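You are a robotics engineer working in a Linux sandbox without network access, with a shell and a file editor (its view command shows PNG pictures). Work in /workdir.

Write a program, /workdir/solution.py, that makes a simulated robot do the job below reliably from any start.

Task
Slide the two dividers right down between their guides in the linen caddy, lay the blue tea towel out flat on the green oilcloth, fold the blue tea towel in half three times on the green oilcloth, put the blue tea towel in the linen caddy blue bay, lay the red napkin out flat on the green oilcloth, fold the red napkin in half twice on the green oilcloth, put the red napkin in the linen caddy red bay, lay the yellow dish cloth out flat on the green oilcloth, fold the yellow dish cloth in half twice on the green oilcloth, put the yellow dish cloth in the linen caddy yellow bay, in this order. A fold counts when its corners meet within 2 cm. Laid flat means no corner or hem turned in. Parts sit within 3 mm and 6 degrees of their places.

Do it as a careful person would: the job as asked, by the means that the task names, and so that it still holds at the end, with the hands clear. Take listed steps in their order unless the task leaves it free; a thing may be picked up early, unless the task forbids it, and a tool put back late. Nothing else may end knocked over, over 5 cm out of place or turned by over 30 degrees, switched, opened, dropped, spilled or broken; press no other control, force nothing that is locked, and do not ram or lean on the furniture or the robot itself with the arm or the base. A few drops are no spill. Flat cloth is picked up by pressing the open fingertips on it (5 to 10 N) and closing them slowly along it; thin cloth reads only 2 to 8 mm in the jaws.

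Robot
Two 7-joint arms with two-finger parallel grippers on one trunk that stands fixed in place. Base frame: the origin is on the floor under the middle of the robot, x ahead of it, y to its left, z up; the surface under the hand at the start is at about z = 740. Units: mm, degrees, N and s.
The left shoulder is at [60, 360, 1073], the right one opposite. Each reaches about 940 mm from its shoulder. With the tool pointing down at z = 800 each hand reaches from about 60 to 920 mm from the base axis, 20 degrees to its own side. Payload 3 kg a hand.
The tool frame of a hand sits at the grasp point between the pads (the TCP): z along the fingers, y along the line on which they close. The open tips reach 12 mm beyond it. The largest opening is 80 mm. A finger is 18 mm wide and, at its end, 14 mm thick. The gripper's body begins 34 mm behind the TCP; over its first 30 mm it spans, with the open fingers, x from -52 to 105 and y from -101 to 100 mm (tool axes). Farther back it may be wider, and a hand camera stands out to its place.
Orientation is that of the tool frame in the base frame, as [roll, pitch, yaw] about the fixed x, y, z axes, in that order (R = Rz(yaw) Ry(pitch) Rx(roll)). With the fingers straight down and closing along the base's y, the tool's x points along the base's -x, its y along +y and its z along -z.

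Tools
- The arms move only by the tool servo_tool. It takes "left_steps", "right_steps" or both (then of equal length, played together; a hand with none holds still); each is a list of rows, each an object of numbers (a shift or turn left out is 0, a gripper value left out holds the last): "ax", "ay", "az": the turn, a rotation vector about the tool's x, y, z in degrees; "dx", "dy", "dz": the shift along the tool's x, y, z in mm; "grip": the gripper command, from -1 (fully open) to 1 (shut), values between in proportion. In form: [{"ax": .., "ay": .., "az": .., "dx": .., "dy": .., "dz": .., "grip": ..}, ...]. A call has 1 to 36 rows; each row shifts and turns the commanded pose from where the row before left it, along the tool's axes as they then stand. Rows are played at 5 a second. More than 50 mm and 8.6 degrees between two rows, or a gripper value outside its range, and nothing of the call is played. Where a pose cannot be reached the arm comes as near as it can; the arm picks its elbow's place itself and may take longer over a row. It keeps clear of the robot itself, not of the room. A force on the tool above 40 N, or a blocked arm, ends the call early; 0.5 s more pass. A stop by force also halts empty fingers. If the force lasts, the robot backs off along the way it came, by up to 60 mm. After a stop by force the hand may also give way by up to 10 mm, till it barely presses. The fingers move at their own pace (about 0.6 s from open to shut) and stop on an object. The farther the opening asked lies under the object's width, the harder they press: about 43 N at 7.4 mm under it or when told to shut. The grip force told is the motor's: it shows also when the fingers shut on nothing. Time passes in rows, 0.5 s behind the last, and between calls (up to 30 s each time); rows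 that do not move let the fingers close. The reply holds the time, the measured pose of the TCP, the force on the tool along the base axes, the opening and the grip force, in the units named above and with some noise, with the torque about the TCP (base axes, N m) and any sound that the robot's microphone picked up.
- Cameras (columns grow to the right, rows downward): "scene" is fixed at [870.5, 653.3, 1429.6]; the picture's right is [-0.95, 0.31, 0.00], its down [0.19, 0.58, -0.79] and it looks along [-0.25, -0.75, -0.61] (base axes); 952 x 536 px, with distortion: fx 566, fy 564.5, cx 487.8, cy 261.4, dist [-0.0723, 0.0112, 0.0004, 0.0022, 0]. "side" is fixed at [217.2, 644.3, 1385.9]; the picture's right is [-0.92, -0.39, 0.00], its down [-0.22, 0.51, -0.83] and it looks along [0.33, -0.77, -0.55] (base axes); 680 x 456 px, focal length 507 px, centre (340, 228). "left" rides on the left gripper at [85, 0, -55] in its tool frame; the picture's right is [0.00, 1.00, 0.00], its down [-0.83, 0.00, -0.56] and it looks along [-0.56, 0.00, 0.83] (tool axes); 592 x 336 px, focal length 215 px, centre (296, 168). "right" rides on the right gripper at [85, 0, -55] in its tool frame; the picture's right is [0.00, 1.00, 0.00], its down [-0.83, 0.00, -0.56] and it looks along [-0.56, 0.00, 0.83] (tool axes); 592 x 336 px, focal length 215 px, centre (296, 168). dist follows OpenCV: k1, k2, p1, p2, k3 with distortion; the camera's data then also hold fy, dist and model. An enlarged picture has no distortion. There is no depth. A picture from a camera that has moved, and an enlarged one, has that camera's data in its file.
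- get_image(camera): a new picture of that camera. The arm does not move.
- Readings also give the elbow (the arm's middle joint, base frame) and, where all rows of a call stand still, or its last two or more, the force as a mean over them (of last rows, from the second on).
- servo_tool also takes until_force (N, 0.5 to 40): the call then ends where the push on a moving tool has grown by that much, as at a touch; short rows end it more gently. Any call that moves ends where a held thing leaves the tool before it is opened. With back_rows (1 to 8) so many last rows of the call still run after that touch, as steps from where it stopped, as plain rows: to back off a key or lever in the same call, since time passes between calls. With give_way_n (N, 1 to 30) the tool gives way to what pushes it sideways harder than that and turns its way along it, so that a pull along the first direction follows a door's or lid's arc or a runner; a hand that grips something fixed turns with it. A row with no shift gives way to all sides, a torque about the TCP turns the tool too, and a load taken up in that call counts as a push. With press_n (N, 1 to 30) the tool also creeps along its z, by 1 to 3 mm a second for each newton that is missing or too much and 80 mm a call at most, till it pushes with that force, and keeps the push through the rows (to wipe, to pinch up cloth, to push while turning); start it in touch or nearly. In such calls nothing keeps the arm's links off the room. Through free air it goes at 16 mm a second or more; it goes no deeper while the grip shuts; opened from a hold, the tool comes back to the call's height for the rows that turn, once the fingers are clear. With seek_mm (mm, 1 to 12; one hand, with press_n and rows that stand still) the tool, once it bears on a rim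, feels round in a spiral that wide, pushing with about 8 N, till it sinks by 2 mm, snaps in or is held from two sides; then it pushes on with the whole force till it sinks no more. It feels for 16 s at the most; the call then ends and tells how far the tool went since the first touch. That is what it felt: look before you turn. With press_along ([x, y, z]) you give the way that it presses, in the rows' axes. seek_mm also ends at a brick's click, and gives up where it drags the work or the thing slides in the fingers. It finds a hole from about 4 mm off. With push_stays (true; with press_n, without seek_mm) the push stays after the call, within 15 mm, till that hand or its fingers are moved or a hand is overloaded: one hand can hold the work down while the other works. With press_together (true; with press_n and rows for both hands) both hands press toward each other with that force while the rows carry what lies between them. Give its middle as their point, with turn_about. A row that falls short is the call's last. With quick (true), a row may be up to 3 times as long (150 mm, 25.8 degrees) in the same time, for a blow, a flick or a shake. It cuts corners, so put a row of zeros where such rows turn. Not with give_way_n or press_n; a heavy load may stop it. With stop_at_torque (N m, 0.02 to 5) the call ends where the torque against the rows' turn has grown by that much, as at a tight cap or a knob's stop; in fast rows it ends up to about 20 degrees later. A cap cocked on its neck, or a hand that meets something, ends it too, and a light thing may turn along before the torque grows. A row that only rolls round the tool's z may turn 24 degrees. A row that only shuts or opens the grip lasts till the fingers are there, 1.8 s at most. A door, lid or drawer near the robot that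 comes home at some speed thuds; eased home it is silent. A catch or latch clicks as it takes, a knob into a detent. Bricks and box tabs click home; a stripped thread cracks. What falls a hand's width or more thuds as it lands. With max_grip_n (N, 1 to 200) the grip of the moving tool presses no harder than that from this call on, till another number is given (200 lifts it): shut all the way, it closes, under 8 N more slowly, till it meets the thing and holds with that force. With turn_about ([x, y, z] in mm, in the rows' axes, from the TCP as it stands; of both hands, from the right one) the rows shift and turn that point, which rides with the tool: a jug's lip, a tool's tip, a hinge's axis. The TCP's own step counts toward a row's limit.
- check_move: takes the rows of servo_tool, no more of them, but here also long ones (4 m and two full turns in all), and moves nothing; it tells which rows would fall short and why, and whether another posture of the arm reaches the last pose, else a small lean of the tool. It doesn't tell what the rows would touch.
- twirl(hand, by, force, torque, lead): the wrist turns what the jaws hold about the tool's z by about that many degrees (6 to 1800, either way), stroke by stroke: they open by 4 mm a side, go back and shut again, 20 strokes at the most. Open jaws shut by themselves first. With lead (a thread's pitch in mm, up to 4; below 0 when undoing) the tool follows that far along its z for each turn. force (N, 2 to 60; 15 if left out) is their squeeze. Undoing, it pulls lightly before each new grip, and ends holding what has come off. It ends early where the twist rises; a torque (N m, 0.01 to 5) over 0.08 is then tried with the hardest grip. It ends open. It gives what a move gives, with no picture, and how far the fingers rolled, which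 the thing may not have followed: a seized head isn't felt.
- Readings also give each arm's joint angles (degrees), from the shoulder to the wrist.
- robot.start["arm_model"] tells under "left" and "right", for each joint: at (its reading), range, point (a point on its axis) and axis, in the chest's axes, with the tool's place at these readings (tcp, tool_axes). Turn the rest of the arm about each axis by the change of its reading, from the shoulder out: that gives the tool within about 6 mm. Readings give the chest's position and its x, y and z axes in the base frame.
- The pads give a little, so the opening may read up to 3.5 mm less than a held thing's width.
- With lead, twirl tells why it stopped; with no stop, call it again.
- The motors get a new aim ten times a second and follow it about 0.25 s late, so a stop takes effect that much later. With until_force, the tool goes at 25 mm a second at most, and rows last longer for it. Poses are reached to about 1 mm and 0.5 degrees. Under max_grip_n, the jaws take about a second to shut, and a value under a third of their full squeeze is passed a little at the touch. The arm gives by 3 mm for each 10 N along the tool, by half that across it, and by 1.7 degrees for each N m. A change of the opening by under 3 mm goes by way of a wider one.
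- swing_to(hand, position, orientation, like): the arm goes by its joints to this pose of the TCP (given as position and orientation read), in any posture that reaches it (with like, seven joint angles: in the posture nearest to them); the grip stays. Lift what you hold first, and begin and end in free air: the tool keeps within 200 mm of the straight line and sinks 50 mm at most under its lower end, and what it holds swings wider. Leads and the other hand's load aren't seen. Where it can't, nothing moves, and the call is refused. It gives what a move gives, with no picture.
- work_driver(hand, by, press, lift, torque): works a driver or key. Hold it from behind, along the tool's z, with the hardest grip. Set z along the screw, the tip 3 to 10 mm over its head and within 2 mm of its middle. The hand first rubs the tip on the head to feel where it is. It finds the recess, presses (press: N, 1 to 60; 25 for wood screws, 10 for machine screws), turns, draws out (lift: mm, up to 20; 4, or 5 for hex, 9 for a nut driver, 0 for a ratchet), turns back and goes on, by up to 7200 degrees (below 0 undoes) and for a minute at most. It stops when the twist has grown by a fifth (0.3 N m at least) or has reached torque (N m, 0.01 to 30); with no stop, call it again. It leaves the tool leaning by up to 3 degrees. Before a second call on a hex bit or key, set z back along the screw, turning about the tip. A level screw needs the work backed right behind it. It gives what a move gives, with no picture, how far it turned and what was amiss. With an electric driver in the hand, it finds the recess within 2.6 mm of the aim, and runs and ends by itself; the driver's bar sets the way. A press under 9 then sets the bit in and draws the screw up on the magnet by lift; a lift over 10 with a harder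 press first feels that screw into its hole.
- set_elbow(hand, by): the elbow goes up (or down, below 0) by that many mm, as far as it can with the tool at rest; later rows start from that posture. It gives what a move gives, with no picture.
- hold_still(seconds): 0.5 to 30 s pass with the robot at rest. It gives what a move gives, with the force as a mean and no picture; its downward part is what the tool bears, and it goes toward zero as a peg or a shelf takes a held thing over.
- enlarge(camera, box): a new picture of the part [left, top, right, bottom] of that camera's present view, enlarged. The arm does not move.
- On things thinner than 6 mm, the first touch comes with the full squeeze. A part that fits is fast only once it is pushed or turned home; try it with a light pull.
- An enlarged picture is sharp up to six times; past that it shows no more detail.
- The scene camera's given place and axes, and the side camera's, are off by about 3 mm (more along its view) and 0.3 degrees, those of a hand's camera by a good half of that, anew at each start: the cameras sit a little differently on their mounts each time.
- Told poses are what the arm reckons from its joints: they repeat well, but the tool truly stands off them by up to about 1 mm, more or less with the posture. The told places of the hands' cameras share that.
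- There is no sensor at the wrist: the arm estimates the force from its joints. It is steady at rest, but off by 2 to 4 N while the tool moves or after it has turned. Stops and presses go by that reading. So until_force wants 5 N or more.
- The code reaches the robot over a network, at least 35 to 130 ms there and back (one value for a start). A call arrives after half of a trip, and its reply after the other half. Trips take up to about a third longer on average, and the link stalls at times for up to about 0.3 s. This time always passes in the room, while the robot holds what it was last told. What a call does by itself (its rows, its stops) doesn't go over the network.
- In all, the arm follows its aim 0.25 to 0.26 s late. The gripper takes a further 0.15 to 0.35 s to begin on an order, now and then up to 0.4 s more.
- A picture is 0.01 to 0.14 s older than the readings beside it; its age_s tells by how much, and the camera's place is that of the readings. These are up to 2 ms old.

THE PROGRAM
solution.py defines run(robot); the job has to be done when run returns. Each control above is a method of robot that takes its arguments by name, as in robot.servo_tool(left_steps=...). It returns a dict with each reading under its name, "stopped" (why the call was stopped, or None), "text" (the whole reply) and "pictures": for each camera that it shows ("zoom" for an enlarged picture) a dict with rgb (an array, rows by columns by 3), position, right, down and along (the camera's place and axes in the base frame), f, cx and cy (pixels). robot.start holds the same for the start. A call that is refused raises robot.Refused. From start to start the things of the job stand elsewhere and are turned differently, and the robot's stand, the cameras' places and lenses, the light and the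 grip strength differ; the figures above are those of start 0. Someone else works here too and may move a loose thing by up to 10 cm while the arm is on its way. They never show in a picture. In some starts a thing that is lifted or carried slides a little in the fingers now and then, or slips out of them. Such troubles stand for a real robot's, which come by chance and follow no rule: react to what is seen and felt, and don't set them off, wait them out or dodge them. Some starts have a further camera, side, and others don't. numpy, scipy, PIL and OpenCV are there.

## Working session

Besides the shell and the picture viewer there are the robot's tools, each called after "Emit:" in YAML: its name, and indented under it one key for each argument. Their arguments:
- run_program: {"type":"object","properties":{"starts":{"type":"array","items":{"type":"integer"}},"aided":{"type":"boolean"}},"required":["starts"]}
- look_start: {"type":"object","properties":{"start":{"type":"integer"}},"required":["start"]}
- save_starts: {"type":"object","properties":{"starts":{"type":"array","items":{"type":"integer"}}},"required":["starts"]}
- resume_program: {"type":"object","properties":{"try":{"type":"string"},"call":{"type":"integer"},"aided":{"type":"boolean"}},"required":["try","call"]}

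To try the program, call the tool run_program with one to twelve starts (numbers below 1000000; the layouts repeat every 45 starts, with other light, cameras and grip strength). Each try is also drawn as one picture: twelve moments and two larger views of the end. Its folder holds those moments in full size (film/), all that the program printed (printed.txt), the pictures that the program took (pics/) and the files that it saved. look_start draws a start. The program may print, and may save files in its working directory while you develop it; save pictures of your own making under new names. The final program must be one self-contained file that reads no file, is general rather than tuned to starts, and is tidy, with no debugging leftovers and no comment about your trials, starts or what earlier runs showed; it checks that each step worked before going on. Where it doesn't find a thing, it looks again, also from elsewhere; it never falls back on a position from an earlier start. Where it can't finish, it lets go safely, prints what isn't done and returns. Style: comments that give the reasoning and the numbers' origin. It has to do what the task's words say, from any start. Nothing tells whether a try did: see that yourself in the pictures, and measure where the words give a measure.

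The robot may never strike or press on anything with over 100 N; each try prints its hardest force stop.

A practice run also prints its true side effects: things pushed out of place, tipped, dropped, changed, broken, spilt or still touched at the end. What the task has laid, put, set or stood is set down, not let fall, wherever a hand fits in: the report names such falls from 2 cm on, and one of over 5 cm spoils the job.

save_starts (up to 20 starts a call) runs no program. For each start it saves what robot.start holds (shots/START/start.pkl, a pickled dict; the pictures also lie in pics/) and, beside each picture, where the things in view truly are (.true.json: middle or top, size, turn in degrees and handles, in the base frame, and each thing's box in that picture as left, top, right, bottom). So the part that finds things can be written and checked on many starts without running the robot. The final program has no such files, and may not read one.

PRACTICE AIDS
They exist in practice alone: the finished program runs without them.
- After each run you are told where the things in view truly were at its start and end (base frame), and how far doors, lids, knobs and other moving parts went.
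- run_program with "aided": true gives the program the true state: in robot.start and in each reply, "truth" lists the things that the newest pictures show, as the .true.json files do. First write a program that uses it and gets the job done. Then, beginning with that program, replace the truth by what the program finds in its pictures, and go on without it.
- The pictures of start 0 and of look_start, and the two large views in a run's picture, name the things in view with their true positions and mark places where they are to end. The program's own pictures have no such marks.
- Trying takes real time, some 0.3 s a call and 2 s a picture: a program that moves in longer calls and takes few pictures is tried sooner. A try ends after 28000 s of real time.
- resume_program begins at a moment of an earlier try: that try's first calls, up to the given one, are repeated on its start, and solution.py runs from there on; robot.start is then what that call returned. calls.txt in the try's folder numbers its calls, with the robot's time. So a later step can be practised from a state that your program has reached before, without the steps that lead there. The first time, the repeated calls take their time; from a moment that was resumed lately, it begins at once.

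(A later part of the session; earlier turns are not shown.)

```bash
cd /workdir && cat src/52_caddy.py
```

```text
# ---------------------------------------------------------------------------------------------
# The dividers
# ---------------------------------------------------------------------------------------------

PLATE_HALF, PLATE_THICK, PLATE_TOP = 93.0, 6.0, FLOOR + 46.0    # a divider, standing on the floor


def plate_scores(picture, likeness, xy, yaw):
    """For dividers at all these places: how much of the face shows divider wood, less how much
    of a band round the outline does. The stand hides the middle of the lower edge."""
    along, across = at(toward(yaw), 0), at(left_of(toward(yaw)), 0)
    middles = np.c_[xy, np.zeros(len(xy))][:, None]
    view = middles + UP * PLATE_TOP - picture.position
    beside = np.cross(view, along)
    beside *= np.where(beside[..., 2:] < 0, -7, 7) / np.linalg.norm(beside, axis=-1, keepdims=True)

    def seen(lengths, heights, shift=0.0):
        points = middles + [along * u + UP * (FLOOR + z) for u in lengths for z in heights] + shift
        columns, rows = np.moveaxis(picture.pixels(points) - 0.5, -1, 0)
        return ndimage.map_coordinates(likeness, [rows, columns], order=1).mean(-1)

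    ends, whole = (-89, -70, 70, 89), np.linspace(-89, 89, 8)
    return ((2 * seen(whole, (26, 43)) + seen(ends, (4, 43))) / 3
            - (2 * seen(whole, (46,), beside) + seen(ends, (0,), -beside) + seen((-98, 98), (4, 23, 43))) / 5)


def plates_in(picture, white, allowed):
    """The dividers that stand in a picture, at places that allowed(xy) accepts. Their wood has a
    red tint of 0.54 to 0.75, which is 0.12 or more above the table's."""
    red, blue = np.moveaxis(tint(cv2.GaussianBlur(picture.rgb.astype(np.float32), (0, 0), 0.8)) - white, -1, 0)
    table = np.median(np.r_[red[(red > 0.3) & (red < 0.55) & (blue > -0.15)], 0.43])
    likeness = np.clip((red - table - 0.05) / 0.08, 0, 1) * (red < 2 * table) * np.clip(blue / 0.15 + 5 * red, 0, 1)
    rows, columns = np.nonzero(opened(likeness > 0.5, 1))
    places = np.unique(np.round(picture.on_level(np.c_[columns, rows] + 0.5, PLATE_TOP - 12) / 5) * 5, axis=0)
    places = places[allowed(places)]
    found, yaws = [], np.arange(0, 180, 4)
    if len(places):
        scores = np.array([plate_scores(picture, cv2.GaussianBlur(likeness, (0, 0), 2), places, yaw) for yaw in yaws])
        likeness = cv2.GaussianBlur(likeness, (0, 0), 1.0)
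        for _ in range(3):
            row, column = np.unravel_index(scores.argmax(), scores.shape)
            first = np.r_[places[column], yaws[row]]
            fit = optimize.minimize(lambda p: -plate_scores(picture, likeness, p[None, :2], p[2])[0], first, method="Nelder-Mead",
                                    options=dict(initial_simplex=first + np.vstack([np.zeros(3), 3 * np.eye(3)]), xatol=0.1))
            if -fit.fun > 0.45: say('plate', round(-fit.fun, 2), fit.x)                     #DBG
            if -fit.fun > 0.55:
                found.append(Plate(fit.x[:2], wrap(fit.x[2], 90, 180)))
            offsets = places - fit.x[:2]
            scores[:, (np.abs(offsets @ toward(fit.x[2])) < 110) & (np.abs(offsets @ left_of(toward(fit.x[2]))) < 30)] = -1
    return found


def edge_at(picture, points, way, reach):
    """How far from these points, along `way`, the colour changes most steeply. Brightness counts
    less than hue, because of shadows."""
    steps = np.linspace(-reach, reach, 81)
    profile = picture.sample(points[:, None] + steps[:, None] * way)[0].mean(0) @ [[1, 0, 0], [-1, -1, 0.4], [0, 1, 0]]
    slope = np.linalg.norm(ndimage.gaussian_filter1d(profile, 2, axis=0, order=1, mode="nearest"), axis=1)
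    peaks = ndimage.label(slope > slope.max() / 2)[0]
    peak = peaks == peaks[slope.argmax()]
    if slope[peak].sum() < 4 or peak[0] or peak[-1]:
        say('NOEDGE', slope[peak].sum(), steps[slope.argmax()], reach)                      #DBG
        raise Trouble("an edge is not where it was expected")
    return np.average(steps[peak], weights=slope[peak] - slope.max() / 2)


def stripe_at(picture, start, end, across, width, reach):
    """The middle of a stripe that runs about from start to end, and its width."""
    line = np.linspace(start, end, 40)
    edges = [side * width / 2 + edge_at(picture, line + side * width / 2 * across, across, reach) for side in (1, -1)]
    return line.mean(0) + np.mean(edges) * across, edges[0] - edges[1]


class Fitter:
    """Moves the dividers from their stand into the caddy, with the right hand. The guides leave
    1 mm to either side, less than the camera is off; so the divider in the jaws and its place are
    measured in the same pictures, and the camera's error drops out."""

    GRIP = PLATE_TOP - 10.0                 # height of the TCP on a divider that stands
    HOVER = GRIP + 47.0                     # its lower edge is then 8 mm over the caddy's rim
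    OFFSET = 16.0                           # held so far off its middle, its nearer end is in view

    def __init__(self, bench):
        self.bench, self.arms = bench, bench.arms
        self.drawn = np.zeros(2)            # how far the stand has been drawn from its place
        self.across = np.zeros(2)           # from the nearer divider to the stand's middle

    def go(self, *stances, **options):
        self.arms.move(*({"right": stance} for stance in stances), **options)

    def holding(self):
        return 2.0 < self.arms.gap("right") < 9.0

    def plates_near(self, xy, half, allowed):
        picture = self.bench.zoom("right", Grid(xy, half, 10).corners(FLOOR + 20))
        snap('d', picture.rgb)                                                              #DBG
        return plates_in(picture, self.bench.white["right"], allowed)

    def spare(self, count):
        """The dividers that still stand outside the caddy, the nearest first."""
        beyond = self.bench.middle + (self.bench.half[0] + 70, -50)
        places = [beyond + shift for shift in ((0, 0), (-60, -110), (-60, 150), (-260, 0), (-260, 250))]
        plates = []
        for place in places if self.bench.stand is None else [self.bench.stand] + places:
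            self.go(eased_reach("right", viewpoint(place - (170, 0), 350, 0, 0)), gap=80)
            self.arms.raise_elbow("right")
            plates = self.plates_near(place, (170, 230), lambda xy: ~self.bench.in_caddy(xy, 8))
            if len(plates) >= count:
                return sorted(plates, key=lambda plate: dist(plate.xy, SHOULDER["right"][:2]))
        raise Trouble("the dividers were not found")

    def astride(self, plate, offset=OFFSET):
        return Stance(at(plate.xy - offset * toward(plate.yaw), self.GRIP), plate.yaw)

    def reach_for(self, plate, offset=OFFSET):
        """Looks again from over a divider, and lowers the open fingers on both sides of it."""
        over = eased_reach("right", self.astride(plate, offset).level(self.GRIP + 140))
        self.go(over, gap=80)
        seen = self.plates_near(plate.xy, (125, 125), lambda xy: np.linalg.norm(xy - plate.xy, axis=1) < 20)
        if not seen or dist(seen[0].xy, plate.xy) > 15:
            raise Trouble("the divider is no longer there")
        stance = eased_reach("right", self.astride(Plate(seen[0].xy, wrap(seen[0].yaw, plate.yaw, 180)), offset))
        self.go(stance.moved(UP * 32), gap=40)
        stopped = self.arms.play(self.arms.route([({"right": stance}, 40)]), until_force=9)
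        if stopped and self.arms.stance("right").spot[2] > self.GRIP + 3:
            raise Trouble(stopped)
        return stance

    def draw_near(self, plates):
        """If the farther divider is out of an upright hand's reach, the stand is drawn nearer by
        the other one. Returns the shift."""
        way = left_of(toward(plates[0].yaw))
        way *= -np.sign(way @ outward("right", plates[0].xy))
        shift = next((way * pull for pull in range(0, 130, 4)
                      if reaches("right", self.astride(plates[-1]).moved(way * pull), 10 if pull else 2)), None)
        if shift is None:
            raise Trouble("the dividers are out of reach")
        if shift.any():
            stance = self.reach_for(plates[0], 0)
            # Leaning fingers need a wider opening to stay loose round the divider.
            slack = 4 + np.linalg.norm(stance.lean) / 4
            self.arms.grip(["right"], [PLATE_THICK + 2 * slack])
            self.go(eased_reach("right", self.astride(plates[0], 0).moved(shift + way * slack)), speed=60)
            self.go(self.arms.stance("right").moved(UP * 60), gap=30, speed=150)
        say('pull', shift)                                                                  #DBG
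        return shift

    def take(self, plate, back):
        """Draws a divider out of the stand; `back` is the shift that first returns the stand."""
        stance = self.reach_for(plate)
        self.arms.grip(["right"], [0])
        if not self.holding():
            raise Trouble("the divider was missed")
        if back.any():
            stance = next((stance.moved(back * share) for share in np.linspace(1, 0, 21)
                           if reaches("right", stance.moved(back * share), 4)), stance)
            self.go(stance, speed=60)
        self.go(stance.moved(UP * 30), speed=80)
        self.go(stance.moved(UP * 75), speed=200)
        return stance.xy + self.OFFSET * toward(stance.yaw)

    def aim(self, slot):
        """The stance that puts the held divider over its slot. The slot is the middle of the bare
        strip between two paints; it is seen from both sides, since the divider would hide it."""
        along, across = at(toward(slot.yaw), 0), at(left_of(toward(slot.yaw)), 0)
        middle, held, strip = at(slot.xy, FLOOR), [], []
        for side in (1, -1):
            self.go(self.astride(slot).level(self.HOVER).moved(20 * along + side * 35 * across), speed=200)
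            picture = self.bench.zoom("right", None)
            snap('a', picture.rgb)                                                          #DBG
            hand = self.arms.stance("right")
            tool_x, tool_y = hand.axes.T[:2]
            top = hand.carry([0, 0, self.GRIP - PLATE_TOP])
            (inner, _), (outer, width) = (stripe_at(picture, top + a * tool_x, top + b * tool_x, tool_y, PLATE_THICK, 2.9)
                                          for a, b in ((22, 42), (50, 70)))
            # The outline ends at the lower corner.
            end = outer + tool_x * (PLATE_HALF - self.OFFSET - 60) + UP * (FLOOR - PLATE_TOP)
            end += tool_x * edge_at(picture, end + np.outer(np.linspace(-1.5, 1.5, 9), tool_y), tool_x, 9)
            held.append([(point - hand.spot) @ hand.axes[:, :2] for point in (outer, inner, end)])
            (near, bare), (far, _) = (stripe_at(picture, middle + a * along, middle + b * along, across, STRIP, 7)
                                      for a, b in ((-80, -35), (-10, 35)))
            end = middle - along * PAINT_HALF
            end += along * edge_at(picture, end - side * np.outer(np.linspace(15, 45, 30), across), along, 5.5)
            strip.append([near[:2], far[:2], end[:2]])
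            say('aim', side, np.round(held[-1], 2).tolist(), f'w{width:.2f} bare{bare:.2f}', np.round(strip[-1], 2).tolist())   #DBG
            # Nearer to the camera, the top edge looks wider: by a tenth if it has tilted by 4 degrees.
            if abs(width / PLATE_THICK - 1) > 0.25 or abs(bare - STRIP) > 2:
                raise Trouble("the divider or the caddy has shifted")
        # Seen from above, the tool's frame at a yaw of 0 is the base frame with x reversed.
        (own, own_way), (place, way) = (self.midpoint(*np.mean(points, axis=0) * flip, half)
                                        for points, flip, half in ((held, (-1, 1), PLATE_HALF), (strip, 1, PAINT_HALF)))
        yaw = heading(way) - heading(own_way)
        return Stance(at(place - turned(own, yaw), self.GRIP), yaw)

    @staticmethod
    def midpoint(near, far, end, half):
        """The middle and direction of a line through near and far that begins abreast of `end`."""
        way = unit(far - near)
        return near + way * ((end - near) @ way + half), way

    def slide_in(self, goal):
        """Lowers the divider till it bears, and tells whether that was the floor. With one end on
        a guide it swivels in the jaws, and stops 18 mm too high."""
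        above = goal.moved(UP * 41)
        self.go(above.moved(UP * 6), above, speed=120)
        for _ in range(3):
            now = self.arms.stance("right")
            say(' off', (now.spot - above.spot).round(2).tolist(), round(now.yaw - above.yaw, 2), now.lean)   #DBG
            if dist(now.xy, above.xy) > 0.2 or now.angle_to(above) > 0.12:
                self.go(above)
        self.arms.play(self.arms.route([({"right": goal.moved(-UP * 6)}, 20)]), until_force=8)
        say(' down', self.arms.stance("right").spot - goal.spot, self.arms.stance("right").yaw - goal.yaw, self.arms.gap('right'))   #DBG
        rec('insert', goal=goal.spot, yaw=goal.yaw, z=self.arms.stance("right").spot[2])    #DBG
        return self.arms.stance("right").spot[2] < self.GRIP + 10

    def level(self, slot):
        """Sets the held divider on the caddy's floor, lengthwise, which turns it level again."""
        lengthwise = self.astride(Plate(slot.xy, slot.yaw - 90))
        self.go(lengthwise.moved(UP * 80), lengthwise.moved(UP * 30), speed=200)
        self.arms.play(self.arms.route([({"right": lengthwise.moved(-UP * 12)}, 25)]), until_force=12)
        self.go(lengthwise.moved(UP * 75), speed=200)

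    def insert(self, slot, aside):
        """One try; tells whether the divider is in, and if so lets go of it."""
        self.go(self.astride(slot).moved(UP * 75), speed=300)
        goal = self.aim(slot)
        if self.slide_in(goal.moved(aside * left_of(toward(goal.yaw)))) and self.holding():
            self.arms.grip(["right"], [30])
            self.go(goal.moved(UP * 40), goal.moved(UP * 140), speed=250)
            self.arms.grip(["right"], [80])
            seen = self.plates_near(slot.xy, (125, 125), lambda xy: np.linalg.norm(xy - slot.xy, axis=1) < 20)
            say('filled', [(p.xy - slot.xy, p.yaw - slot.yaw) for p in seen])               #DBG
            return any(abs((plate.xy - slot.xy) @ left_of(toward(slot.yaw))) < 6 for plate in seen)
        return False

    def fetch(self, count):
        """Takes the farther divider first, so that the nearer one can put the stand back."""
        for _ in range(3):
            plates = self.spare(count)
            if count == 2:
                self.across = (plates[-1].xy - plates[0].xy) / 2
            self.bench.stand = plates[0].xy + self.across
            shift = self.draw_near(plates)
            if not shift.any():
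                place = self.take(plates[-1], -self.drawn if count == 1 else np.zeros(2))
                if count == 1:
                    self.bench.stand, self.drawn = place + self.across, self.drawn + place - plates[0].xy
                return
            self.drawn, self.bench.stand = self.drawn + shift, self.bench.stand + shift
        raise Trouble("the stand does not come nearer")

    def fit_both(self):
        """After a miss, all is measured anew, and from the third try on aimed a little aside."""
        self.arms.move({"left": self.bench.aside("left")})
        for number in (1, 0):
            for aside in (0, 0, 0.6, -0.6, 0, 1.1, -1.1, 0, 0.6, -0.6):
                try:
                    if self.holding():
                        self.go(eased_reach("right", self.arms.stance("right").moved(UP * 70)), speed=100)
                        self.bench.find_bays()
                        self.level(self.bench.slots()[number])
                    else:
                        self.go(eased_reach("right", self.arms.stance("right").moved(UP * 50)), speed=200,
                                gap=max(30, min(80, self.arms.gap("right"))))
                        self.fetch(number + 1)
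                    if self.insert(self.bench.slots()[number], aside):
                        break
                except Trouble as trouble:
                    say('FIT', trouble)                                                     #DBG
            else:
                raise Trouble("a divider could not be put in")
```

Emit:
run_program:
  starts: [0,1,4,9,13,18,19,22,23,26,29,31]
  aided: true

```text
start 0: the program ran to its end; ended at 85 s after 70 calls; force stops 0; side effects: none; picture: runs/047_start0/film.png
truly, at the start (base frame, mm): divider middle [848.0, -209.0, 769.0], turned 127.0 degrees; divider middle [888.0, -179.0, 769.0], turned 127.0 degrees; blue tea towel middle [556.0, -70.0, 759.0], its own corners [[541.0, -188.0, 742.0], [501.0, -84.0, 741.0], [529.0, 46.0, 741.0], [687.0, -107.0, 746.0]], 26% lying open; green oilcloth top [571.0, -90.0, 740.0], turned 90.0 degrees; linen caddy blue bay top [476.0, -445.0, 746.0], turned 90.0 degrees; red napkin middle [502.0, 259.0, 763.0], its own corners [[526.0, 204.0, 741.0], [572.0, 306.0, 763.0], [511.0, 393.0, 741.0], [426.0, 203.0, 741.0]], 31% lying open; linen caddy red bay top [814.0, -445.0, 746.0], turned 90.0 degrees; yellow dish cloth middle [747.0, 242.0, 756.0], its own corners [[845.0, 229.0, 749.0], [793.0, 272.0, 741.0], [667.0, 242.0, 741.0], [727.0, 134.0, 741.0]], 26% lying open; linen caddy yellow bay top [636.0, -445.0, 746.0], turned 90.0 degrees; linen caddy middle [654.0, -445.0, 762.0], turned -90.0 degrees
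truly, at the end (base frame, mm): divider middle [552.0, -444.0, 769.0], turned 90.0 degrees; divider middle [720.0, -444.0, 769.0], turned 90.0 degrees; blue tea towel middle [556.0, -70.0, 759.0], its own corners [[541.0, -188.0, 742.0], [501.0, -84.0, 741.0], [529.0, 46.0, 741.0], [687.0, -107.0, 746.0]], 26% lying open; green oilcloth top [571.0, -90.0, 740.0], turned 90.0 degrees; linen caddy blue bay top [476.0, -445.0, 746.0], turned 90.0 degrees; red napkin middle [502.0, 259.0, 763.0], its own corners [[526.0, 204.0, 741.0], [572.0, 306.0, 763.0], [511.0, 393.0, 741.0], [426.0, 203.0, 741.0]], 31% lying open; linen caddy red bay top [814.0, -445.0, 746.0], turned 90.0 degrees; yellow dish cloth middle [747.0, 242.0, 756.0], its own corners [[845.0, 229.0, 749.0], [793.0, 272.0, 741.0], [667.0, 242.0, 741.0], [727.0, 134.0, 741.0]], 26% lying open; linen caddy yellow bay top [636.0, -445.0, 746.0], turned 90.0 degrees; linen caddy middle [654.0, -445.0, 762.0], turned -90.0 degrees; divider stand middle [849.0, -207.0, 750.0], turned 127.0 degrees

start 1: the program ran to its end; ended at 146 s after 135 calls; force stops 0; side effects: linen divider0 is still touched; picture: runs/047_start1/film.png
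truly, at the start (base frame, mm): divider middle [740.0, -96.0, 769.0], turned 77.0 degrees; divider middle [789.0, -107.0, 769.0], turned 77.0 degrees; blue tea towel middle [516.0, -36.0, 760.0], its own corners [[488.0, -154.0, 744.0], [455.0, -51.0, 741.0], [514.0, 72.0, 741.0], [659.0, -30.0, 743.0]], 26% lying open; green oilcloth top [521.0, -40.0, 740.0], turned 90.0 degrees; linen caddy blue bay top [426.0, -395.0, 746.0], turned 90.0 degrees; red napkin middle [456.0, 312.0, 760.0], its own corners [[453.0, 243.0, 741.0], [533.0, 317.0, 744.0], [490.0, 445.0, 748.0], [357.0, 273.0, 741.0]], 29% lying open; linen caddy red bay top [764.0, -395.0, 746.0], turned 90.0 degrees; yellow dish cloth middle [699.0, 274.0, 757.0], its own corners [[795.0, 269.0, 749.0], [732.0, 305.0, 741.0], [692.0, 256.0, 784.0], [683.0, 178.0, 741.0]], 24% lying open; linen caddy yellow bay top [586.0, -395.0, 746.0], turned 90.0 degrees; linen caddy middle [604.0, -395.0, 762.0], turned -90.0 degrees; green baguette pizza middle [516.0, 511.0, 761.0], turned 88.0 degrees; divider stand middle [765.0, -102.0, 750.0], turned 77.0 degrees; serving board middle [516.0, 545.0, 746.0], turned 90.0 degrees; red baguette pizza middle [516.0, 579.0, 761.0], turned 93.0 degrees
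truly, at the end (base frame, mm): divider middle [641.0, -378.0, 839.0], turned 91.0 degrees; divider middle [670.0, -396.0, 769.0], turned 90.0 degrees; blue tea towel middle [516.0, -36.0, 760.0], its own corners [[488.0, -154.0, 744.0], [455.0, -51.0, 741.0], [514.0, 72.0, 741.0], [659.0, -30.0, 743.0]], 26% lying open; green oilcloth top [521.0, -40.0, 740.0], turned 90.0 degrees; linen caddy blue bay top [426.0, -395.0, 746.0], turned 90.0 degrees; red napkin middle [456.0, 312.0, 760.0], its own corners [[453.0, 243.0, 741.0], [533.0, 317.0, 744.0], [490.0, 445.0, 748.0], [357.0, 273.0, 741.0]], 29% lying open; linen caddy red bay top [764.0, -395.0, 746.0], turned 90.0 degrees; yellow dish cloth middle [699.0, 274.0, 757.0], its own corners [[795.0, 269.0, 749.0], [732.0, 305.0, 741.0], [692.0, 256.0, 784.0], [683.0, 178.0, 741.0]], 24% lying open; linen caddy yellow bay top [586.0, -395.0, 746.0], turned 90.0 degrees; linen caddy middle [604.0, -395.0, 762.0], turned -90.0 degrees; divider stand middle [765.0, -102.0, 750.0], turned 76.0 degrees; green baguette pizza middle [516.0, 511.0, 761.0], turned 88.0 degrees; serving board middle [516.0, 545.0, 746.0], turned 90.0 degrees; red baguette pizza middle [516.0, 579.0, 761.0], turned 93.0 degrees

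start 4: the program ran to its end; ended at 171 s after 157 calls; force stops 0; side effects: none; picture: runs/047_start4/film.png
truly, at the start (base frame, mm): divider middle [743.0, -165.0, 769.0], turned 114.0 degrees; divider middle [789.0, -145.0, 769.0], turned 114.0 degrees; blue tea towel middle [569.0, -84.0, 761.0], its own corners [[561.0, -205.0, 741.0], [514.0, -83.0, 741.0], [604.0, 4.0, 741.0], [689.0, -117.0, 742.0]], 23% lying open; green oilcloth top [521.0, -140.0, 740.0], turned 90.0 degrees; linen caddy blue bay top [426.0, -495.0, 746.0], turned 90.0 degrees; red napkin middle [435.0, 176.0, 759.0], its own corners [[459.0, 105.0, 741.0], [505.0, 221.0, 761.0], [427.0, 322.0, 741.0], [324.0, 135.0, 741.0]], 35% lying open; linen caddy red bay top [764.0, -495.0, 746.0], turned 90.0 degrees; yellow dish cloth middle [651.0, 212.0, 754.0], its own corners [[757.0, 233.0, 749.0], [696.0, 262.0, 741.0], [529.0, 198.0, 741.0], [681.0, 102.0, 742.0]], 37% lying open; linen caddy yellow bay top [586.0, -495.0, 746.0], turned 90.0 degrees; linen caddy middle [604.0, -495.0, 762.0], turned -90.0 degrees; green baguette pizza middle [516.0, 411.0, 761.0], turned 88.0 degrees; serving board middle [516.0, 445.0, 746.0], turned 90.0 degrees; divider stand middle [766.0, -155.0, 750.0], turned 114.0 degrees; red baguette pizza middle [516.0, 479.0, 761.0], turned 93.0 degrees
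truly, at the end (base frame, mm): divider middle [743.0, -165.0, 769.0], turned 114.0 degrees; divider middle [671.0, -495.0, 769.0], turned 90.0 degrees; blue tea towel middle [569.0, -84.0, 761.0], its own corners [[561.0, -205.0, 741.0], [514.0, -83.0, 741.0], [604.0, 4.0, 741.0], [689.0, -117.0, 742.0]], 23% lying open; green oilcloth top [521.0, -140.0, 740.0], turned 90.0 degrees; linen caddy blue bay top [426.0, -495.0, 746.0], turned 90.0 degrees; red napkin middle [435.0, 176.0, 759.0], its own corners [[459.0, 105.0, 741.0], [505.0, 221.0, 761.0], [427.0, 322.0, 741.0], [324.0, 135.0, 741.0]], 35% lying open; linen caddy red bay top [764.0, -495.0, 746.0], turned 90.0 degrees; yellow dish cloth middle [651.0, 212.0, 754.0], its own corners [[757.0, 233.0, 749.0], [696.0, 262.0, 741.0], [529.0, 198.0, 741.0], [681.0, 102.0, 742.0]], 37% lying open; linen caddy yellow bay top [586.0, -495.0, 746.0], turned 90.0 degrees; green baguette pizza middle [516.0, 411.0, 761.0], turned 88.0 degrees; serving board middle [516.0, 445.0, 746.0], turned 90.0 degrees; red baguette pizza middle [516.0, 479.0, 761.0], turned 93.0 degrees

start 9: the program ran to its end; ended at 172 s after 149 calls; force stops 2, the hardest at 40 N; side effects: linen caddy was pushed out of place; picture: runs/047_start9/film.png
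truly, at the start (base frame, mm): divider middle [699.0, -87.0, 769.0], turned 103.0 degrees; divider middle [748.0, -75.0, 769.0], turned 103.0 degrees; blue tea towel middle [489.0, -73.0, 759.0], its own corners [[477.0, -210.0, 745.0], [439.0, -93.0, 741.0], [520.0, 7.0, 741.0], [627.0, -60.0, 743.0]], 29% lying open; green oilcloth top [471.0, -90.0, 740.0], turned 90.0 degrees; linen caddy blue bay top [376.0, -445.0, 746.0], turned 90.0 degrees; red napkin middle [377.0, 263.0, 755.0], its own corners [[400.0, 201.0, 741.0], [472.0, 283.0, 765.0], [408.0, 399.0, 741.0], [295.0, 246.0, 741.0]], 36% lying open; linen caddy red bay top [714.0, -445.0, 746.0], turned 90.0 degrees; yellow dish cloth middle [665.0, 287.0, 755.0], its own corners [[764.0, 316.0, 745.0], [707.0, 323.0, 742.0], [661.0, 270.0, 775.0], [684.0, 182.0, 742.0]], 28% lying open; linen caddy yellow bay top [536.0, -445.0, 746.0], turned 90.0 degrees; linen caddy middle [554.0, -445.0, 762.0], turned -90.0 degrees; divider stand middle [724.0, -81.0, 750.0], turned 103.0 degrees; green baguette pizza middle [466.0, 461.0, 761.0], turned 88.0 degrees
truly, at the end (base frame, mm): divider middle [699.0, -87.0, 769.0], turned 103.0 degrees; divider middle [493.0, -414.0, 769.0], turned 93.0 degrees; blue tea towel middle [489.0, -73.0, 759.0], its own corners [[477.0, -210.0, 745.0], [439.0, -93.0, 741.0], [520.0, 7.0, 741.0], [627.0, -60.0, 743.0]], 29% lying open; green oilcloth top [471.0, -90.0, 740.0], turned 90.0 degrees; linen caddy blue bay top [250.0, -428.0, 746.0], turned 93.0 degrees; red napkin middle [377.0, 263.0, 755.0], its own corners [[400.0, 201.0, 741.0], [472.0, 283.0, 765.0], [408.0, 399.0, 741.0], [295.0, 246.0, 741.0]], 36% lying open; linen caddy red bay top [587.0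, -410.0, 746.0], turned 93.0 degrees; yellow dish cloth middle [665.0, 287.0, 755.0], its own corners [[764.0, 316.0, 745.0], [707.0, 323.0, 742.0], [661.0, 270.0, 775.0], [684.0, 182.0, 742.0]], 28% lying open; linen caddy yellow bay top [409.0, -419.0, 746.0], turned 93.0 degrees; green baguette pizza middle [466.0, 461.0, 761.0], turned 88.0 degrees; serving board middle [466.0, 495.0, 746.0], turned 90.0 degrees; red baguette pizza middle [466.0, 529.0, 761.0], turned 93.0 degrees

start 13: the program ran to its end; ended at 161 s after 161 calls; force stops 0; side effects: none; picture: runs/047_start13/film.png
truly, at the start (base frame, mm): divider middle [835.0, -133.0, 769.0], turned 124.0 degrees; divider middle [876.0, -105.0, 769.0], turned 124.0 degrees; blue tea towel middle [589.0, -53.0, 760.0], its own corners [[556.0, -169.0, 749.0], [537.0, -52.0, 741.0], [592.0, 57.0, 741.0], [714.0, -97.0, 741.0]], 24% lying open; green oilcloth top [571.0, -40.0, 740.0], turned 90.0 degrees; linen caddy blue bay top [476.0, -395.0, 746.0], turned 90.0 degrees; red napkin middle [487.0, 275.0, 756.0], its own corners [[493.0, 250.0, 741.0], [565.0, 302.0, 765.0], [496.0, 413.0, 741.0], [383.0, 241.0, 743.0]], 33% lying open; linen caddy red bay top [814.0, -395.0, 746.0], turned 90.0 degrees; yellow dish cloth middle [754.0, 322.0, 752.0], its own corners [[857.0, 346.0, 748.0], [797.0, 360.0, 741.0], [709.0, 243.0, 741.0], [768.0, 218.0, 742.0]], 33% lying open; linen caddy yellow bay top [636.0, -395.0, 746.0], turned 90.0 degrees; green baguette pizza middle [566.0, 511.0, 761.0], turned 88.0 degrees; linen caddy middle [654.0, -395.0, 762.0], turned -90.0 degrees; serving board middle [566.0, 545.0, 746.0], turned 90.0 degrees; red baguette pizza middle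 [566.0, 579.0, 761.0], turned 93.0 degrees; divider stand middle [856.0, -119.0, 750.0], turned 124.0 degrees
truly, at the end (base frame, mm): divider middle [766.0, -181.0, 769.0], turned 124.0 degrees; divider middle [720.0, -395.0, 769.0], turned 90.0 degrees; blue tea towel middle [589.0, -53.0, 760.0], its own corners [[556.0, -169.0, 749.0], [537.0, -52.0, 741.0], [592.0, 57.0, 741.0], [714.0, -97.0, 741.0]], 24% lying open; green oilcloth top [571.0, -40.0, 740.0], turned 90.0 degrees; linen caddy blue bay top [476.0, -395.0, 746.0], turned 90.0 degrees; red napkin middle [487.0, 275.0, 756.0], its own corners [[493.0, 250.0, 741.0], [565.0, 302.0, 765.0], [496.0, 413.0, 741.0], [383.0, 241.0, 743.0]], 33% lying open; linen caddy red bay top [814.0, -395.0, 746.0], turned 90.0 degrees; yellow dish cloth middle [754.0, 322.0, 752.0], its own corners [[857.0, 346.0, 748.0], [797.0, 360.0, 741.0], [709.0, 243.0, 741.0], [768.0, 218.0, 742.0]], 33% lying open; linen caddy yellow bay top [636.0, -395.0, 746.0], turned 90.0 degrees; green baguette pizza middle [566.0, 511.0, 761.0], turned 88.0 degrees; serving board middle [566.0, 545.0, 746.0], turned 90.0 degrees; red baguette pizza middle [566.0, 579.0, 761.0], turned 93.0 degrees

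start 18: the program ran to its end; ended at 174 s after 160 calls; force stops 0; side effects: none; picture: runs/047_start18/film.png
truly, at the start (base frame, mm): divider middle [790.0, -209.0, 769.0], turned 109.0 degrees; divider middle [837.0, -193.0, 769.0], turned 109.0 degrees; blue tea towel middle [558.0, -111.0, 761.0], its own corners [[555.0, -229.0, 741.0], [511.0, -117.0, 741.0], [598.0, -30.0, 741.0], [635.0, -139.0, 744.0]], 25% lying open; green oilcloth top [521.0, -90.0, 740.0], turned 90.0 degrees; linen caddy blue bay top [426.0, -445.0, 746.0], turned 90.0 degrees; red napkin middle [446.0, 200.0, 756.0], its own corners [[467.0, 144.0, 741.0], [534.0, 221.0, 761.0], [441.0, 349.0, 741.0], [328.0, 179.0, 741.0]], 38% lying open; linen caddy red bay top [764.0, -445.0, 746.0], turned 90.0 degrees; yellow dish cloth middle [703.0, 219.0, 751.0], its own corners [[820.0, 208.0, 745.0], [760.0, 244.0, 741.0], [632.0, 171.0, 741.0], [693.0, 112.0, 742.0]], 37% lying open; linen caddy yellow bay top [586.0, -445.0, 746.0], turned 90.0 degrees; linen caddy middle [604.0, -445.0, 762.0], turned -90.0 degrees; divider stand middle [814.0, -201.0, 750.0], turned 109.0 degrees; green baguette pizza middle [516.0, 461.0, 761.0], turned 88.0 degrees
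truly, at the end (base frame, mm): divider middle [774.0, -213.0, 769.0], turned 108.0 degrees; divider middle [670.0, -445.0, 769.0], turned 90.0 degrees; blue tea towel middle [558.0, -111.0, 761.0], its own corners [[555.0, -229.0, 741.0], [511.0, -117.0, 741.0], [598.0, -30.0, 741.0], [635.0, -139.0, 744.0]], 25% lying open; green oilcloth top [521.0, -90.0, 740.0], turned 90.0 degrees; linen caddy blue bay top [426.0, -445.0, 746.0], turned 90.0 degrees; red napkin middle [446.0, 200.0, 756.0], its own corners [[467.0, 144.0, 741.0], [534.0, 221.0, 761.0], [441.0, 349.0, 741.0], [328.0, 179.0, 741.0]], 38% lying open; linen caddy red bay top [764.0, -445.0, 746.0], turned 90.0 degrees; yellow dish cloth middle [703.0, 219.0, 751.0], its own corners [[820.0, 208.0, 745.0], [760.0, 244.0, 741.0], [632.0, 171.0, 741.0], [693.0, 112.0, 742.0]], 37% lying open; linen caddy yellow bay top [586.0, -445.0, 746.0], turned 90.0 degrees; green baguette pizza middle [516.0, 461.0, 761.0], turned 88.0 degrees; serving board middle [516.0, 495.0, 746.0], turned 90.0 degrees; red baguette pizza middle [516.0, 529.0, 761.0], turned 93.0 degrees

start 19: the program ran to its end; ended at 157 s after 157 calls; force stops 0; side effects: none; picture: runs/047_start19/film.png
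truly, at the start (base frame, mm): divider middle [684.0, -87.0, 769.0], turned 99.0 degrees; divider middle [734.0, -79.0, 769.0], turned 99.0 degrees; blue tea towel middle [523.0, -88.0, 759.0], its own corners [[474.0, -194.0, 748.0], [471.0, -88.0, 741.0], [552.0, 15.0, 741.0], [643.0, -144.0, 742.0]], 25% lying open; green oilcloth top [471.0, -90.0, 740.0], turned 90.0 degrees; linen caddy blue bay top [376.0, -445.0, 746.0], turned 90.0 degrees; red napkin middle [401.0, 230.0, 757.0], its own corners [[410.0, 134.0, 741.0], [483.0, 245.0, 763.0], [446.0, 299.0, 746.0], [313.0, 168.0, 741.0]], 30% lying open; linen caddy red bay top [714.0, -445.0, 746.0], turned 90.0 degrees; yellow dish cloth middle [654.0, 229.0, 753.0], its own corners [[741.0, 279.0, 749.0], [691.0, 281.0, 742.0], [563.0, 177.0, 741.0], [698.0, 126.0, 742.0]], 32% lying open; linen caddy yellow bay top [536.0, -445.0, 746.0], turned 90.0 degrees; linen caddy middle [554.0, -445.0, 762.0], turned -90.0 degrees; divider stand middle [709.0, -83.0, 750.0], turned 99.0 degrees; green baguette pizza middle [466.0, 461.0, 761.0], turned 88.0 degrees; serving board middle [466.0, 495.0, 746.0], turned 90.0 degrees; red baguette pizza middle [466.0, 529.0, 761.0], turned 93.0 degrees
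truly, at the end (base frame, mm): divider middle [683.0, -87.0, 769.0], turned 99.0 degrees; divider middle [621.0, -444.0, 769.0], turned 90.0 degrees; blue tea towel middle [523.0, -88.0, 759.0], its own corners [[474.0, -194.0, 748.0], [471.0, -88.0, 741.0], [552.0, 15.0, 741.0], [643.0, -144.0, 742.0]], 25% lying open; linen caddy blue bay top [376.0, -445.0, 746.0], turned 90.0 degrees; red napkin middle [401.0, 230.0, 757.0], its own corners [[410.0, 134.0, 741.0], [483.0, 245.0, 763.0], [446.0, 299.0, 746.0], [313.0, 168.0, 741.0]], 30% lying open; linen caddy red bay top [714.0, -445.0, 746.0], turned 90.0 degrees; yellow dish cloth middle [654.0, 229.0, 753.0], its own corners [[741.0, 279.0, 749.0], [691.0, 281.0, 742.0], [563.0, 177.0, 741.0], [698.0, 126.0, 742.0]], 32% lying open; linen caddy yellow bay top [536.0, -445.0, 746.0], turned 90.0 degrees; green baguette pizza middle [466.0, 461.0, 761.0], turned 88.0 degrees; serving board middle [466.0, 495.0, 746.0], turned 90.0 degrees; red baguette pizza middle [466.0, 529.0, 761.0], turned 93.0 degrees

start 22: the program ran to its end; ended at 101 s after 86 calls; force stops 0; side effects: none; picture: runs/047_start22/film.png
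truly, at the start (base frame, mm): divider middle [809.0, -133.0, 769.0], turned 58.0 degrees; divider middle [851.0, -160.0, 769.0], turned 58.0 degrees; blue tea towel middle [576.0, -64.0, 762.0], its own corners [[574.0, -177.0, 746.0], [530.0, -70.0, 741.0], [585.0, 50.0, 743.0], [723.0, -58.0, 744.0]], 23% lying open; green oilcloth top [571.0, -40.0, 740.0], turned 90.0 degrees; linen caddy blue bay top [476.0, -395.0, 746.0], turned 90.0 degrees; red napkin middle [494.0, 280.0, 756.0], its own corners [[500.0, 211.0, 741.0], [569.0, 329.0, 758.0], [514.0, 414.0, 741.0], [415.0, 235.0, 741.0]], 33% lying open; linen caddy red bay top [814.0, -395.0, 746.0], turned 90.0 degrees; yellow dish cloth middle [753.0, 315.0, 756.0], its own corners [[845.0, 342.0, 749.0], [796.0, 354.0, 742.0], [758.0, 268.0, 765.0], [755.0, 202.0, 746.0]], 24% lying open; linen caddy yellow bay top [636.0, -395.0, 746.0], turned 90.0 degrees; linen caddy middle [654.0, -395.0, 762.0], turned -90.0 degrees; green baguette pizza middle [566.0, 511.0, 761.0], turned 88.0 degrees; serving board middle [566.0, 545.0, 746.0], turned 90.0 degrees; red baguette pizza middle [566.0, 579.0, 761.0], turned 93.0 degrees; divider stand middle [830.0, -147.0, 750.0], turned 58.0 degrees
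truly, at the end (base frame, mm): divider middle [553.0, -395.0, 769.0], turned 90.0 degrees; divider middle [720.0, -395.0, 769.0], turned 90.0 degrees; blue tea towel middle [576.0, -64.0, 762.0], its own corners [[574.0, -177.0, 746.0], [530.0, -70.0, 741.0], [585.0, 50.0, 743.0], [723.0, -58.0, 744.0]], 23% lying open; green oilcloth top [571.0, -40.0, 740.0], turned 90.0 degrees; linen caddy blue bay top [476.0, -395.0, 746.0], turned 90.0 degrees; red napkin middle [494.0, 280.0, 756.0], its own corners [[500.0, 211.0, 741.0], [569.0, 329.0, 758.0], [514.0, 414.0, 741.0], [415.0, 235.0, 741.0]], 33% lying open; linen caddy red bay top [814.0, -395.0, 746.0], turned 90.0 degrees; yellow dish cloth middle [753.0, 315.0, 756.0], its own corners [[845.0, 342.0, 749.0], [796.0, 354.0, 742.0], [758.0, 268.0, 765.0], [755.0, 202.0, 746.0]], 24% lying open; linen caddy yellow bay top [636.0, -395.0, 746.0], turned 90.0 degrees; linen caddy middle [654.0, -395.0, 762.0], turned -90.0 degrees; divider stand middle [826.0, -143.0, 750.0], turned 58.0 degrees

start 23: the program ran to its end; ended at 161 s after 158 calls; force stops 0; side effects: none; picture: runs/047_start23/film.png
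truly, at the start (base frame, mm): divider middle [789.0, -250.0, 769.0], turned 97.0 degrees; divider middle [839.0, -244.0, 769.0], turned 97.0 degrees; blue tea towel middle [580.0, -132.0, 760.0], its own corners [[587.0, -253.0, 750.0], [531.0, -157.0, 741.0], [535.0, -32.0, 750.0], [718.0, -145.0, 744.0]], 26% lying open; green oilcloth top [521.0, -140.0, 740.0], turned 90.0 degrees; linen caddy blue bay top [426.0, -495.0, 746.0], turned 90.0 degrees; red napkin middle [435.0, 163.0, 759.0], its own corners [[454.0, 109.0, 741.0], [503.0, 212.0, 761.0], [437.0, 303.0, 741.0], [349.0, 146.0, 748.0]], 37% lying open; linen caddy red bay top [764.0, -495.0, 746.0], turned 90.0 degrees; yellow dish cloth middle [672.0, 233.0, 755.0], its own corners [[773.0, 238.0, 749.0], [704.0, 286.0, 742.0], [600.0, 168.0, 741.0], [700.0, 118.0, 759.0]], 38% lying open; linen caddy yellow bay top [586.0, -495.0, 746.0], turned 90.0 degrees; linen caddy middle [604.0, -495.0, 762.0], turned -90.0 degrees; green baguette pizza middle [516.0, 411.0, 761.0], turned 88.0 degrees; divider stand middle [814.0, -247.0, 750.0], turned 97.0 degrees; serving board middle [516.0, 445.0, 746.0], turned 90.0 degrees; red baguette pizza middle [516.0, 479.0, 761.0], turned 93.0 degrees
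truly, at the end (base frame, mm): divider middle [789.0, -249.0, 769.0], turned 96.0 degrees; divider middle [670.0, -495.0, 769.0], turned 90.0 degrees; blue tea towel middle [580.0, -132.0, 760.0], its own corners [[587.0, -253.0, 750.0], [531.0, -157.0, 741.0], [535.0, -32.0, 750.0], [718.0, -145.0, 744.0]], 26% lying open; green oilcloth top [521.0, -140.0, 740.0], turned 90.0 degrees; linen caddy blue bay top [426.0, -495.0, 746.0], turned 90.0 degrees; red napkin middle [435.0, 163.0, 759.0], its own corners [[454.0, 109.0, 741.0], [503.0, 212.0, 761.0], [437.0, 303.0, 741.0], [349.0, 146.0, 748.0]], 37% lying open; linen caddy red bay top [764.0, -495.0, 746.0], turned 90.0 degrees; yellow dish cloth middle [672.0, 233.0, 755.0], its own corners [[773.0, 238.0, 749.0], [704.0, 286.0, 742.0], [600.0, 168.0, 741.0], [700.0, 118.0, 759.0]], 38% lying open; linen caddy yellow bay top [586.0, -495.0, 746.0], turned 90.0 degrees; green baguette pizza middle [516.0, 411.0, 761.0], turned 88.0 degrees; serving board middle [516.0, 445.0, 746.0], turned 90.0 degrees; red baguette pizza middle [516.0, 479.0, 761.0], turned 93.0 degrees

start 26: the program ran to its end; ended at 179 s after 166 calls; force stops 0; side effects: linen divider0 is still touched; picture: runs/047_start26/film.png
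truly, at the start (base frame, mm): divider middle [734.0, -206.0, 769.0], turned 121.0 degrees; divider middle [777.0, -180.0, 769.0], turned 121.0 degrees; blue tea towel middle [475.0, -94.0, 762.0], its own corners [[438.0, -218.0, 746.0], [416.0, -102.0, 741.0], [489.0, 8.0, 742.0], [580.0, -158.0, 744.0]], 25% lying open; green oilcloth top [471.0, -90.0, 740.0], turned 90.0 degrees; linen caddy blue bay top [376.0, -445.0, 746.0], turned 90.0 degrees; red napkin middle [398.0, 230.0, 758.0], its own corners [[412.0, 150.0, 741.0], [494.0, 227.0, 769.0], [402.0, 374.0, 759.0], [333.0, 200.0, 741.0]], 33% lying open; linen caddy red bay top [714.0, -445.0, 746.0], turned 90.0 degrees; yellow dish cloth middle [639.0, 308.0, 755.0], its own corners [[760.0, 300.0, 744.0], [706.0, 317.0, 741.0], [575.0, 269.0, 741.0], [634.0, 197.0, 742.0]], 40% lying open; linen caddy yellow bay top [536.0, -445.0, 746.0], turned 90.0 degrees; linen caddy middle [554.0, -445.0, 762.0], turned -90.0 degrees; divider stand middle [755.0, -193.0, 750.0], turned 121.0 degrees; green baguette pizza middle [466.0, 461.0, 761.0], turned 88.0 degrees; serving board middle [466.0, 495.0, 746.0], turned 90.0 degrees
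truly, at the end (base frame, mm): divider middle [585.0, -424.0, 815.0], turned 90.0 degrees; divider middle [621.0, -446.0, 769.0], turned 90.0 degrees; blue tea towel middle [475.0, -94.0, 762.0], its own corners [[438.0, -218.0, 746.0], [416.0, -102.0, 741.0], [489.0, 8.0, 742.0], [580.0, -158.0, 744.0]], 25% lying open; linen caddy blue bay top [376.0, -445.0, 746.0], turned 90.0 degrees; red napkin middle [398.0, 230.0, 758.0], its own corners [[412.0, 150.0, 741.0], [494.0, 227.0, 769.0], [402.0, 374.0, 759.0], [333.0, 200.0, 741.0]], 33% lying open; linen caddy red bay top [714.0, -445.0, 746.0], turned 90.0 degrees; yellow dish cloth middle [639.0, 308.0, 755.0], its own corners [[760.0, 300.0, 744.0], [706.0, 317.0, 741.0], [575.0, 269.0, 741.0], [634.0, 197.0, 742.0]], 40% lying open; linen caddy yellow bay top [536.0, -445.0, 746.0], turned 90.0 degrees; linen caddy middle [554.0, -445.0, 762.0], turned -90.0 degrees; divider stand middle [754.0, -194.0, 750.0], turned 121.0 degrees; green baguette pizza middle [466.0, 461.0, 761.0], turned 88.0 degrees; serving board middle [466.0, 495.0, 746.0], turned 90.0 degrees; red baguette pizza middle [466.0, 529.0, 761.0], turned 93.0 degrees

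start 29: the program ran to its end; ended at 153 s after 148 calls; force stops 0; side effects: none; picture: runs/047_start29/film.png
truly, at the start (base frame, mm): divider middle [785.0, -145.0, 769.0], turned 72.0 degrees; divider middle [832.0, -160.0, 769.0], turned 72.0 degrees; blue tea towel middle [555.0, -50.0, 762.0], its own corners [[526.0, -179.0, 745.0], [508.0, -65.0, 741.0], [589.0, 26.0, 741.0], [626.0, -114.0, 752.0]], 26% lying open; green oilcloth top [521.0, -40.0, 740.0], turned 90.0 degrees; linen caddy blue bay top [426.0, -395.0, 746.0], turned 90.0 degrees; red napkin middle [455.0, 229.0, 756.0], its own corners [[463.0, 180.0, 741.0], [545.0, 257.0, 764.0], [454.0, 358.0, 741.0], [348.0, 197.0, 741.0]], 32% lying open; linen caddy red bay top [764.0, -395.0, 746.0], turned 90.0 degrees; yellow dish cloth middle [705.0, 264.0, 754.0], its own corners [[818.0, 303.0, 746.0], [759.0, 303.0, 741.0], [567.0, 241.0, 741.0], [720.0, 150.0, 742.0]], 41% lying open; linen caddy yellow bay top [586.0, -395.0, 746.0], turned 90.0 degrees; linen caddy middle [604.0, -395.0, 762.0], turned -90.0 degrees; green baguette pizza middle [516.0, 511.0, 761.0], turned 88.0 degrees; divider stand middle [809.0, -153.0, 750.0], turned 72.0 degrees; serving board middle [516.0, 545.0, 746.0], turned 90.0 degrees; red baguette pizza middle [516.0, 579.0, 761.0], turned 93.0 degrees
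truly, at the end (base frame, mm): divider middle [786.0, -145.0, 769.0], turned 72.0 degrees; divider middle [670.0, -394.0, 769.0], turned 90.0 degrees; blue tea towel middle [555.0, -50.0, 762.0], its own corners [[526.0, -179.0, 745.0], [508.0, -65.0, 741.0], [589.0, 26.0, 741.0], [626.0, -114.0, 752.0]], 26% lying open; green oilcloth top [521.0, -40.0, 740.0], turned 90.0 degrees; linen caddy blue bay top [426.0, -395.0, 746.0], turned 90.0 degrees; red napkin middle [455.0, 229.0, 756.0], its own corners [[463.0, 180.0, 741.0], [545.0, 257.0, 764.0], [454.0, 358.0, 741.0], [348.0, 197.0, 741.0]], 32% lying open; linen caddy red bay top [764.0, -395.0, 746.0], turned 90.0 degrees; yellow dish cloth middle [705.0, 264.0, 754.0], its own corners [[818.0, 303.0, 746.0], [759.0, 303.0, 741.0], [567.0, 241.0, 741.0], [720.0, 150.0, 742.0]], 41% lying open; linen caddy yellow bay top [586.0, -395.0, 746.0], turned 90.0 degrees; green baguette pizza middle [516.0, 511.0, 761.0], turned 88.0 degrees; serving board middle [516.0, 545.0, 746.0], turned 90.0 degrees; red baguette pizza middle [516.0, 579.0, 761.0], turned 93.0 degrees

start 31: the program ran to its end; ended at 221 s after 204 calls; force stops 0; side effects: none; picture: runs/047_start31/film.png
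truly, at the start (base frame, mm): divider middle [779.0, -234.0, 769.0], turned 116.0 degrees; divider middle [824.0, -212.0, 769.0], turned 116.0 degrees; blue tea towel middle [489.0, -119.0, 761.0], its own corners [[473.0, -244.0, 741.0], [442.0, -129.0, 741.0], [484.0, -18.0, 741.0], [511.0, -158.0, 795.0]], 26% lying open; green oilcloth top [521.0, -140.0, 740.0], turned 90.0 degrees; linen caddy blue bay top [426.0, -495.0, 746.0], turned 90.0 degrees; red napkin middle [451.0, 205.0, 758.0], its own corners [[463.0, 152.0, 742.0], [521.0, 255.0, 750.0], [416.0, 339.0, 741.0], [348.0, 129.0, 741.0]], 34% lying open; linen caddy red bay top [764.0, -495.0, 746.0], turned 90.0 degrees; yellow dish cloth middle [702.0, 213.0, 753.0], its own corners [[801.0, 252.0, 748.0], [750.0, 266.0, 741.0], [645.0, 134.0, 741.0], [710.0, 112.0, 742.0]], 32% lying open; linen caddy yellow bay top [586.0, -495.0, 746.0], turned 90.0 degrees; linen caddy middle [604.0, -495.0, 762.0], turned -90.0 degrees; green baguette pizza middle [516.0, 411.0, 761.0], turned 88.0 degrees; divider stand middle [801.0, -223.0, 750.0], turned 116.0 degrees; serving board middle [516.0, 445.0, 746.0], turned 90.0 degrees; red baguette pizza middle [516.0, 479.0, 761.0], turned 93.0 degrees
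truly, at the end (base frame, mm): divider middle [717.0, -256.0, 769.0], turned 116.0 degrees; divider middle [671.0, -494.0, 769.0], turned 90.0 degrees; blue tea towel middle [489.0, -119.0, 761.0], its own corners [[473.0, -244.0, 741.0], [442.0, -129.0, 741.0], [484.0, -18.0, 741.0], [511.0, -158.0, 795.0]], 26% lying open; green oilcloth top [521.0, -140.0, 740.0], turned 90.0 degrees; linen caddy blue bay top [426.0, -495.0, 746.0], turned 90.0 degrees; red napkin middle [451.0, 205.0, 758.0], its own corners [[463.0, 152.0, 742.0], [521.0, 255.0, 750.0], [416.0, 339.0, 741.0], [348.0, 129.0, 741.0]], 34% lying open; linen caddy red bay top [764.0, -495.0, 746.0], turned 90.0 degrees; yellow dish cloth middle [702.0, 213.0, 753.0], its own corners [[801.0, 252.0, 748.0], [750.0, 266.0, 741.0], [645.0, 134.0, 741.0], [710.0, 112.0, 742.0]], 32% lying open; linen caddy yellow bay top [586.0, -495.0, 746.0], turned 90.0 degrees; green baguette pizza middle [516.0, 411.0, 761.0], turned 88.0 degrees; serving board middle [516.0, 445.0, 746.0], turned 90.0 degrees; red baguette pizza middle [516.0, 479.0, 761.0], turned 93.0 degrees
```

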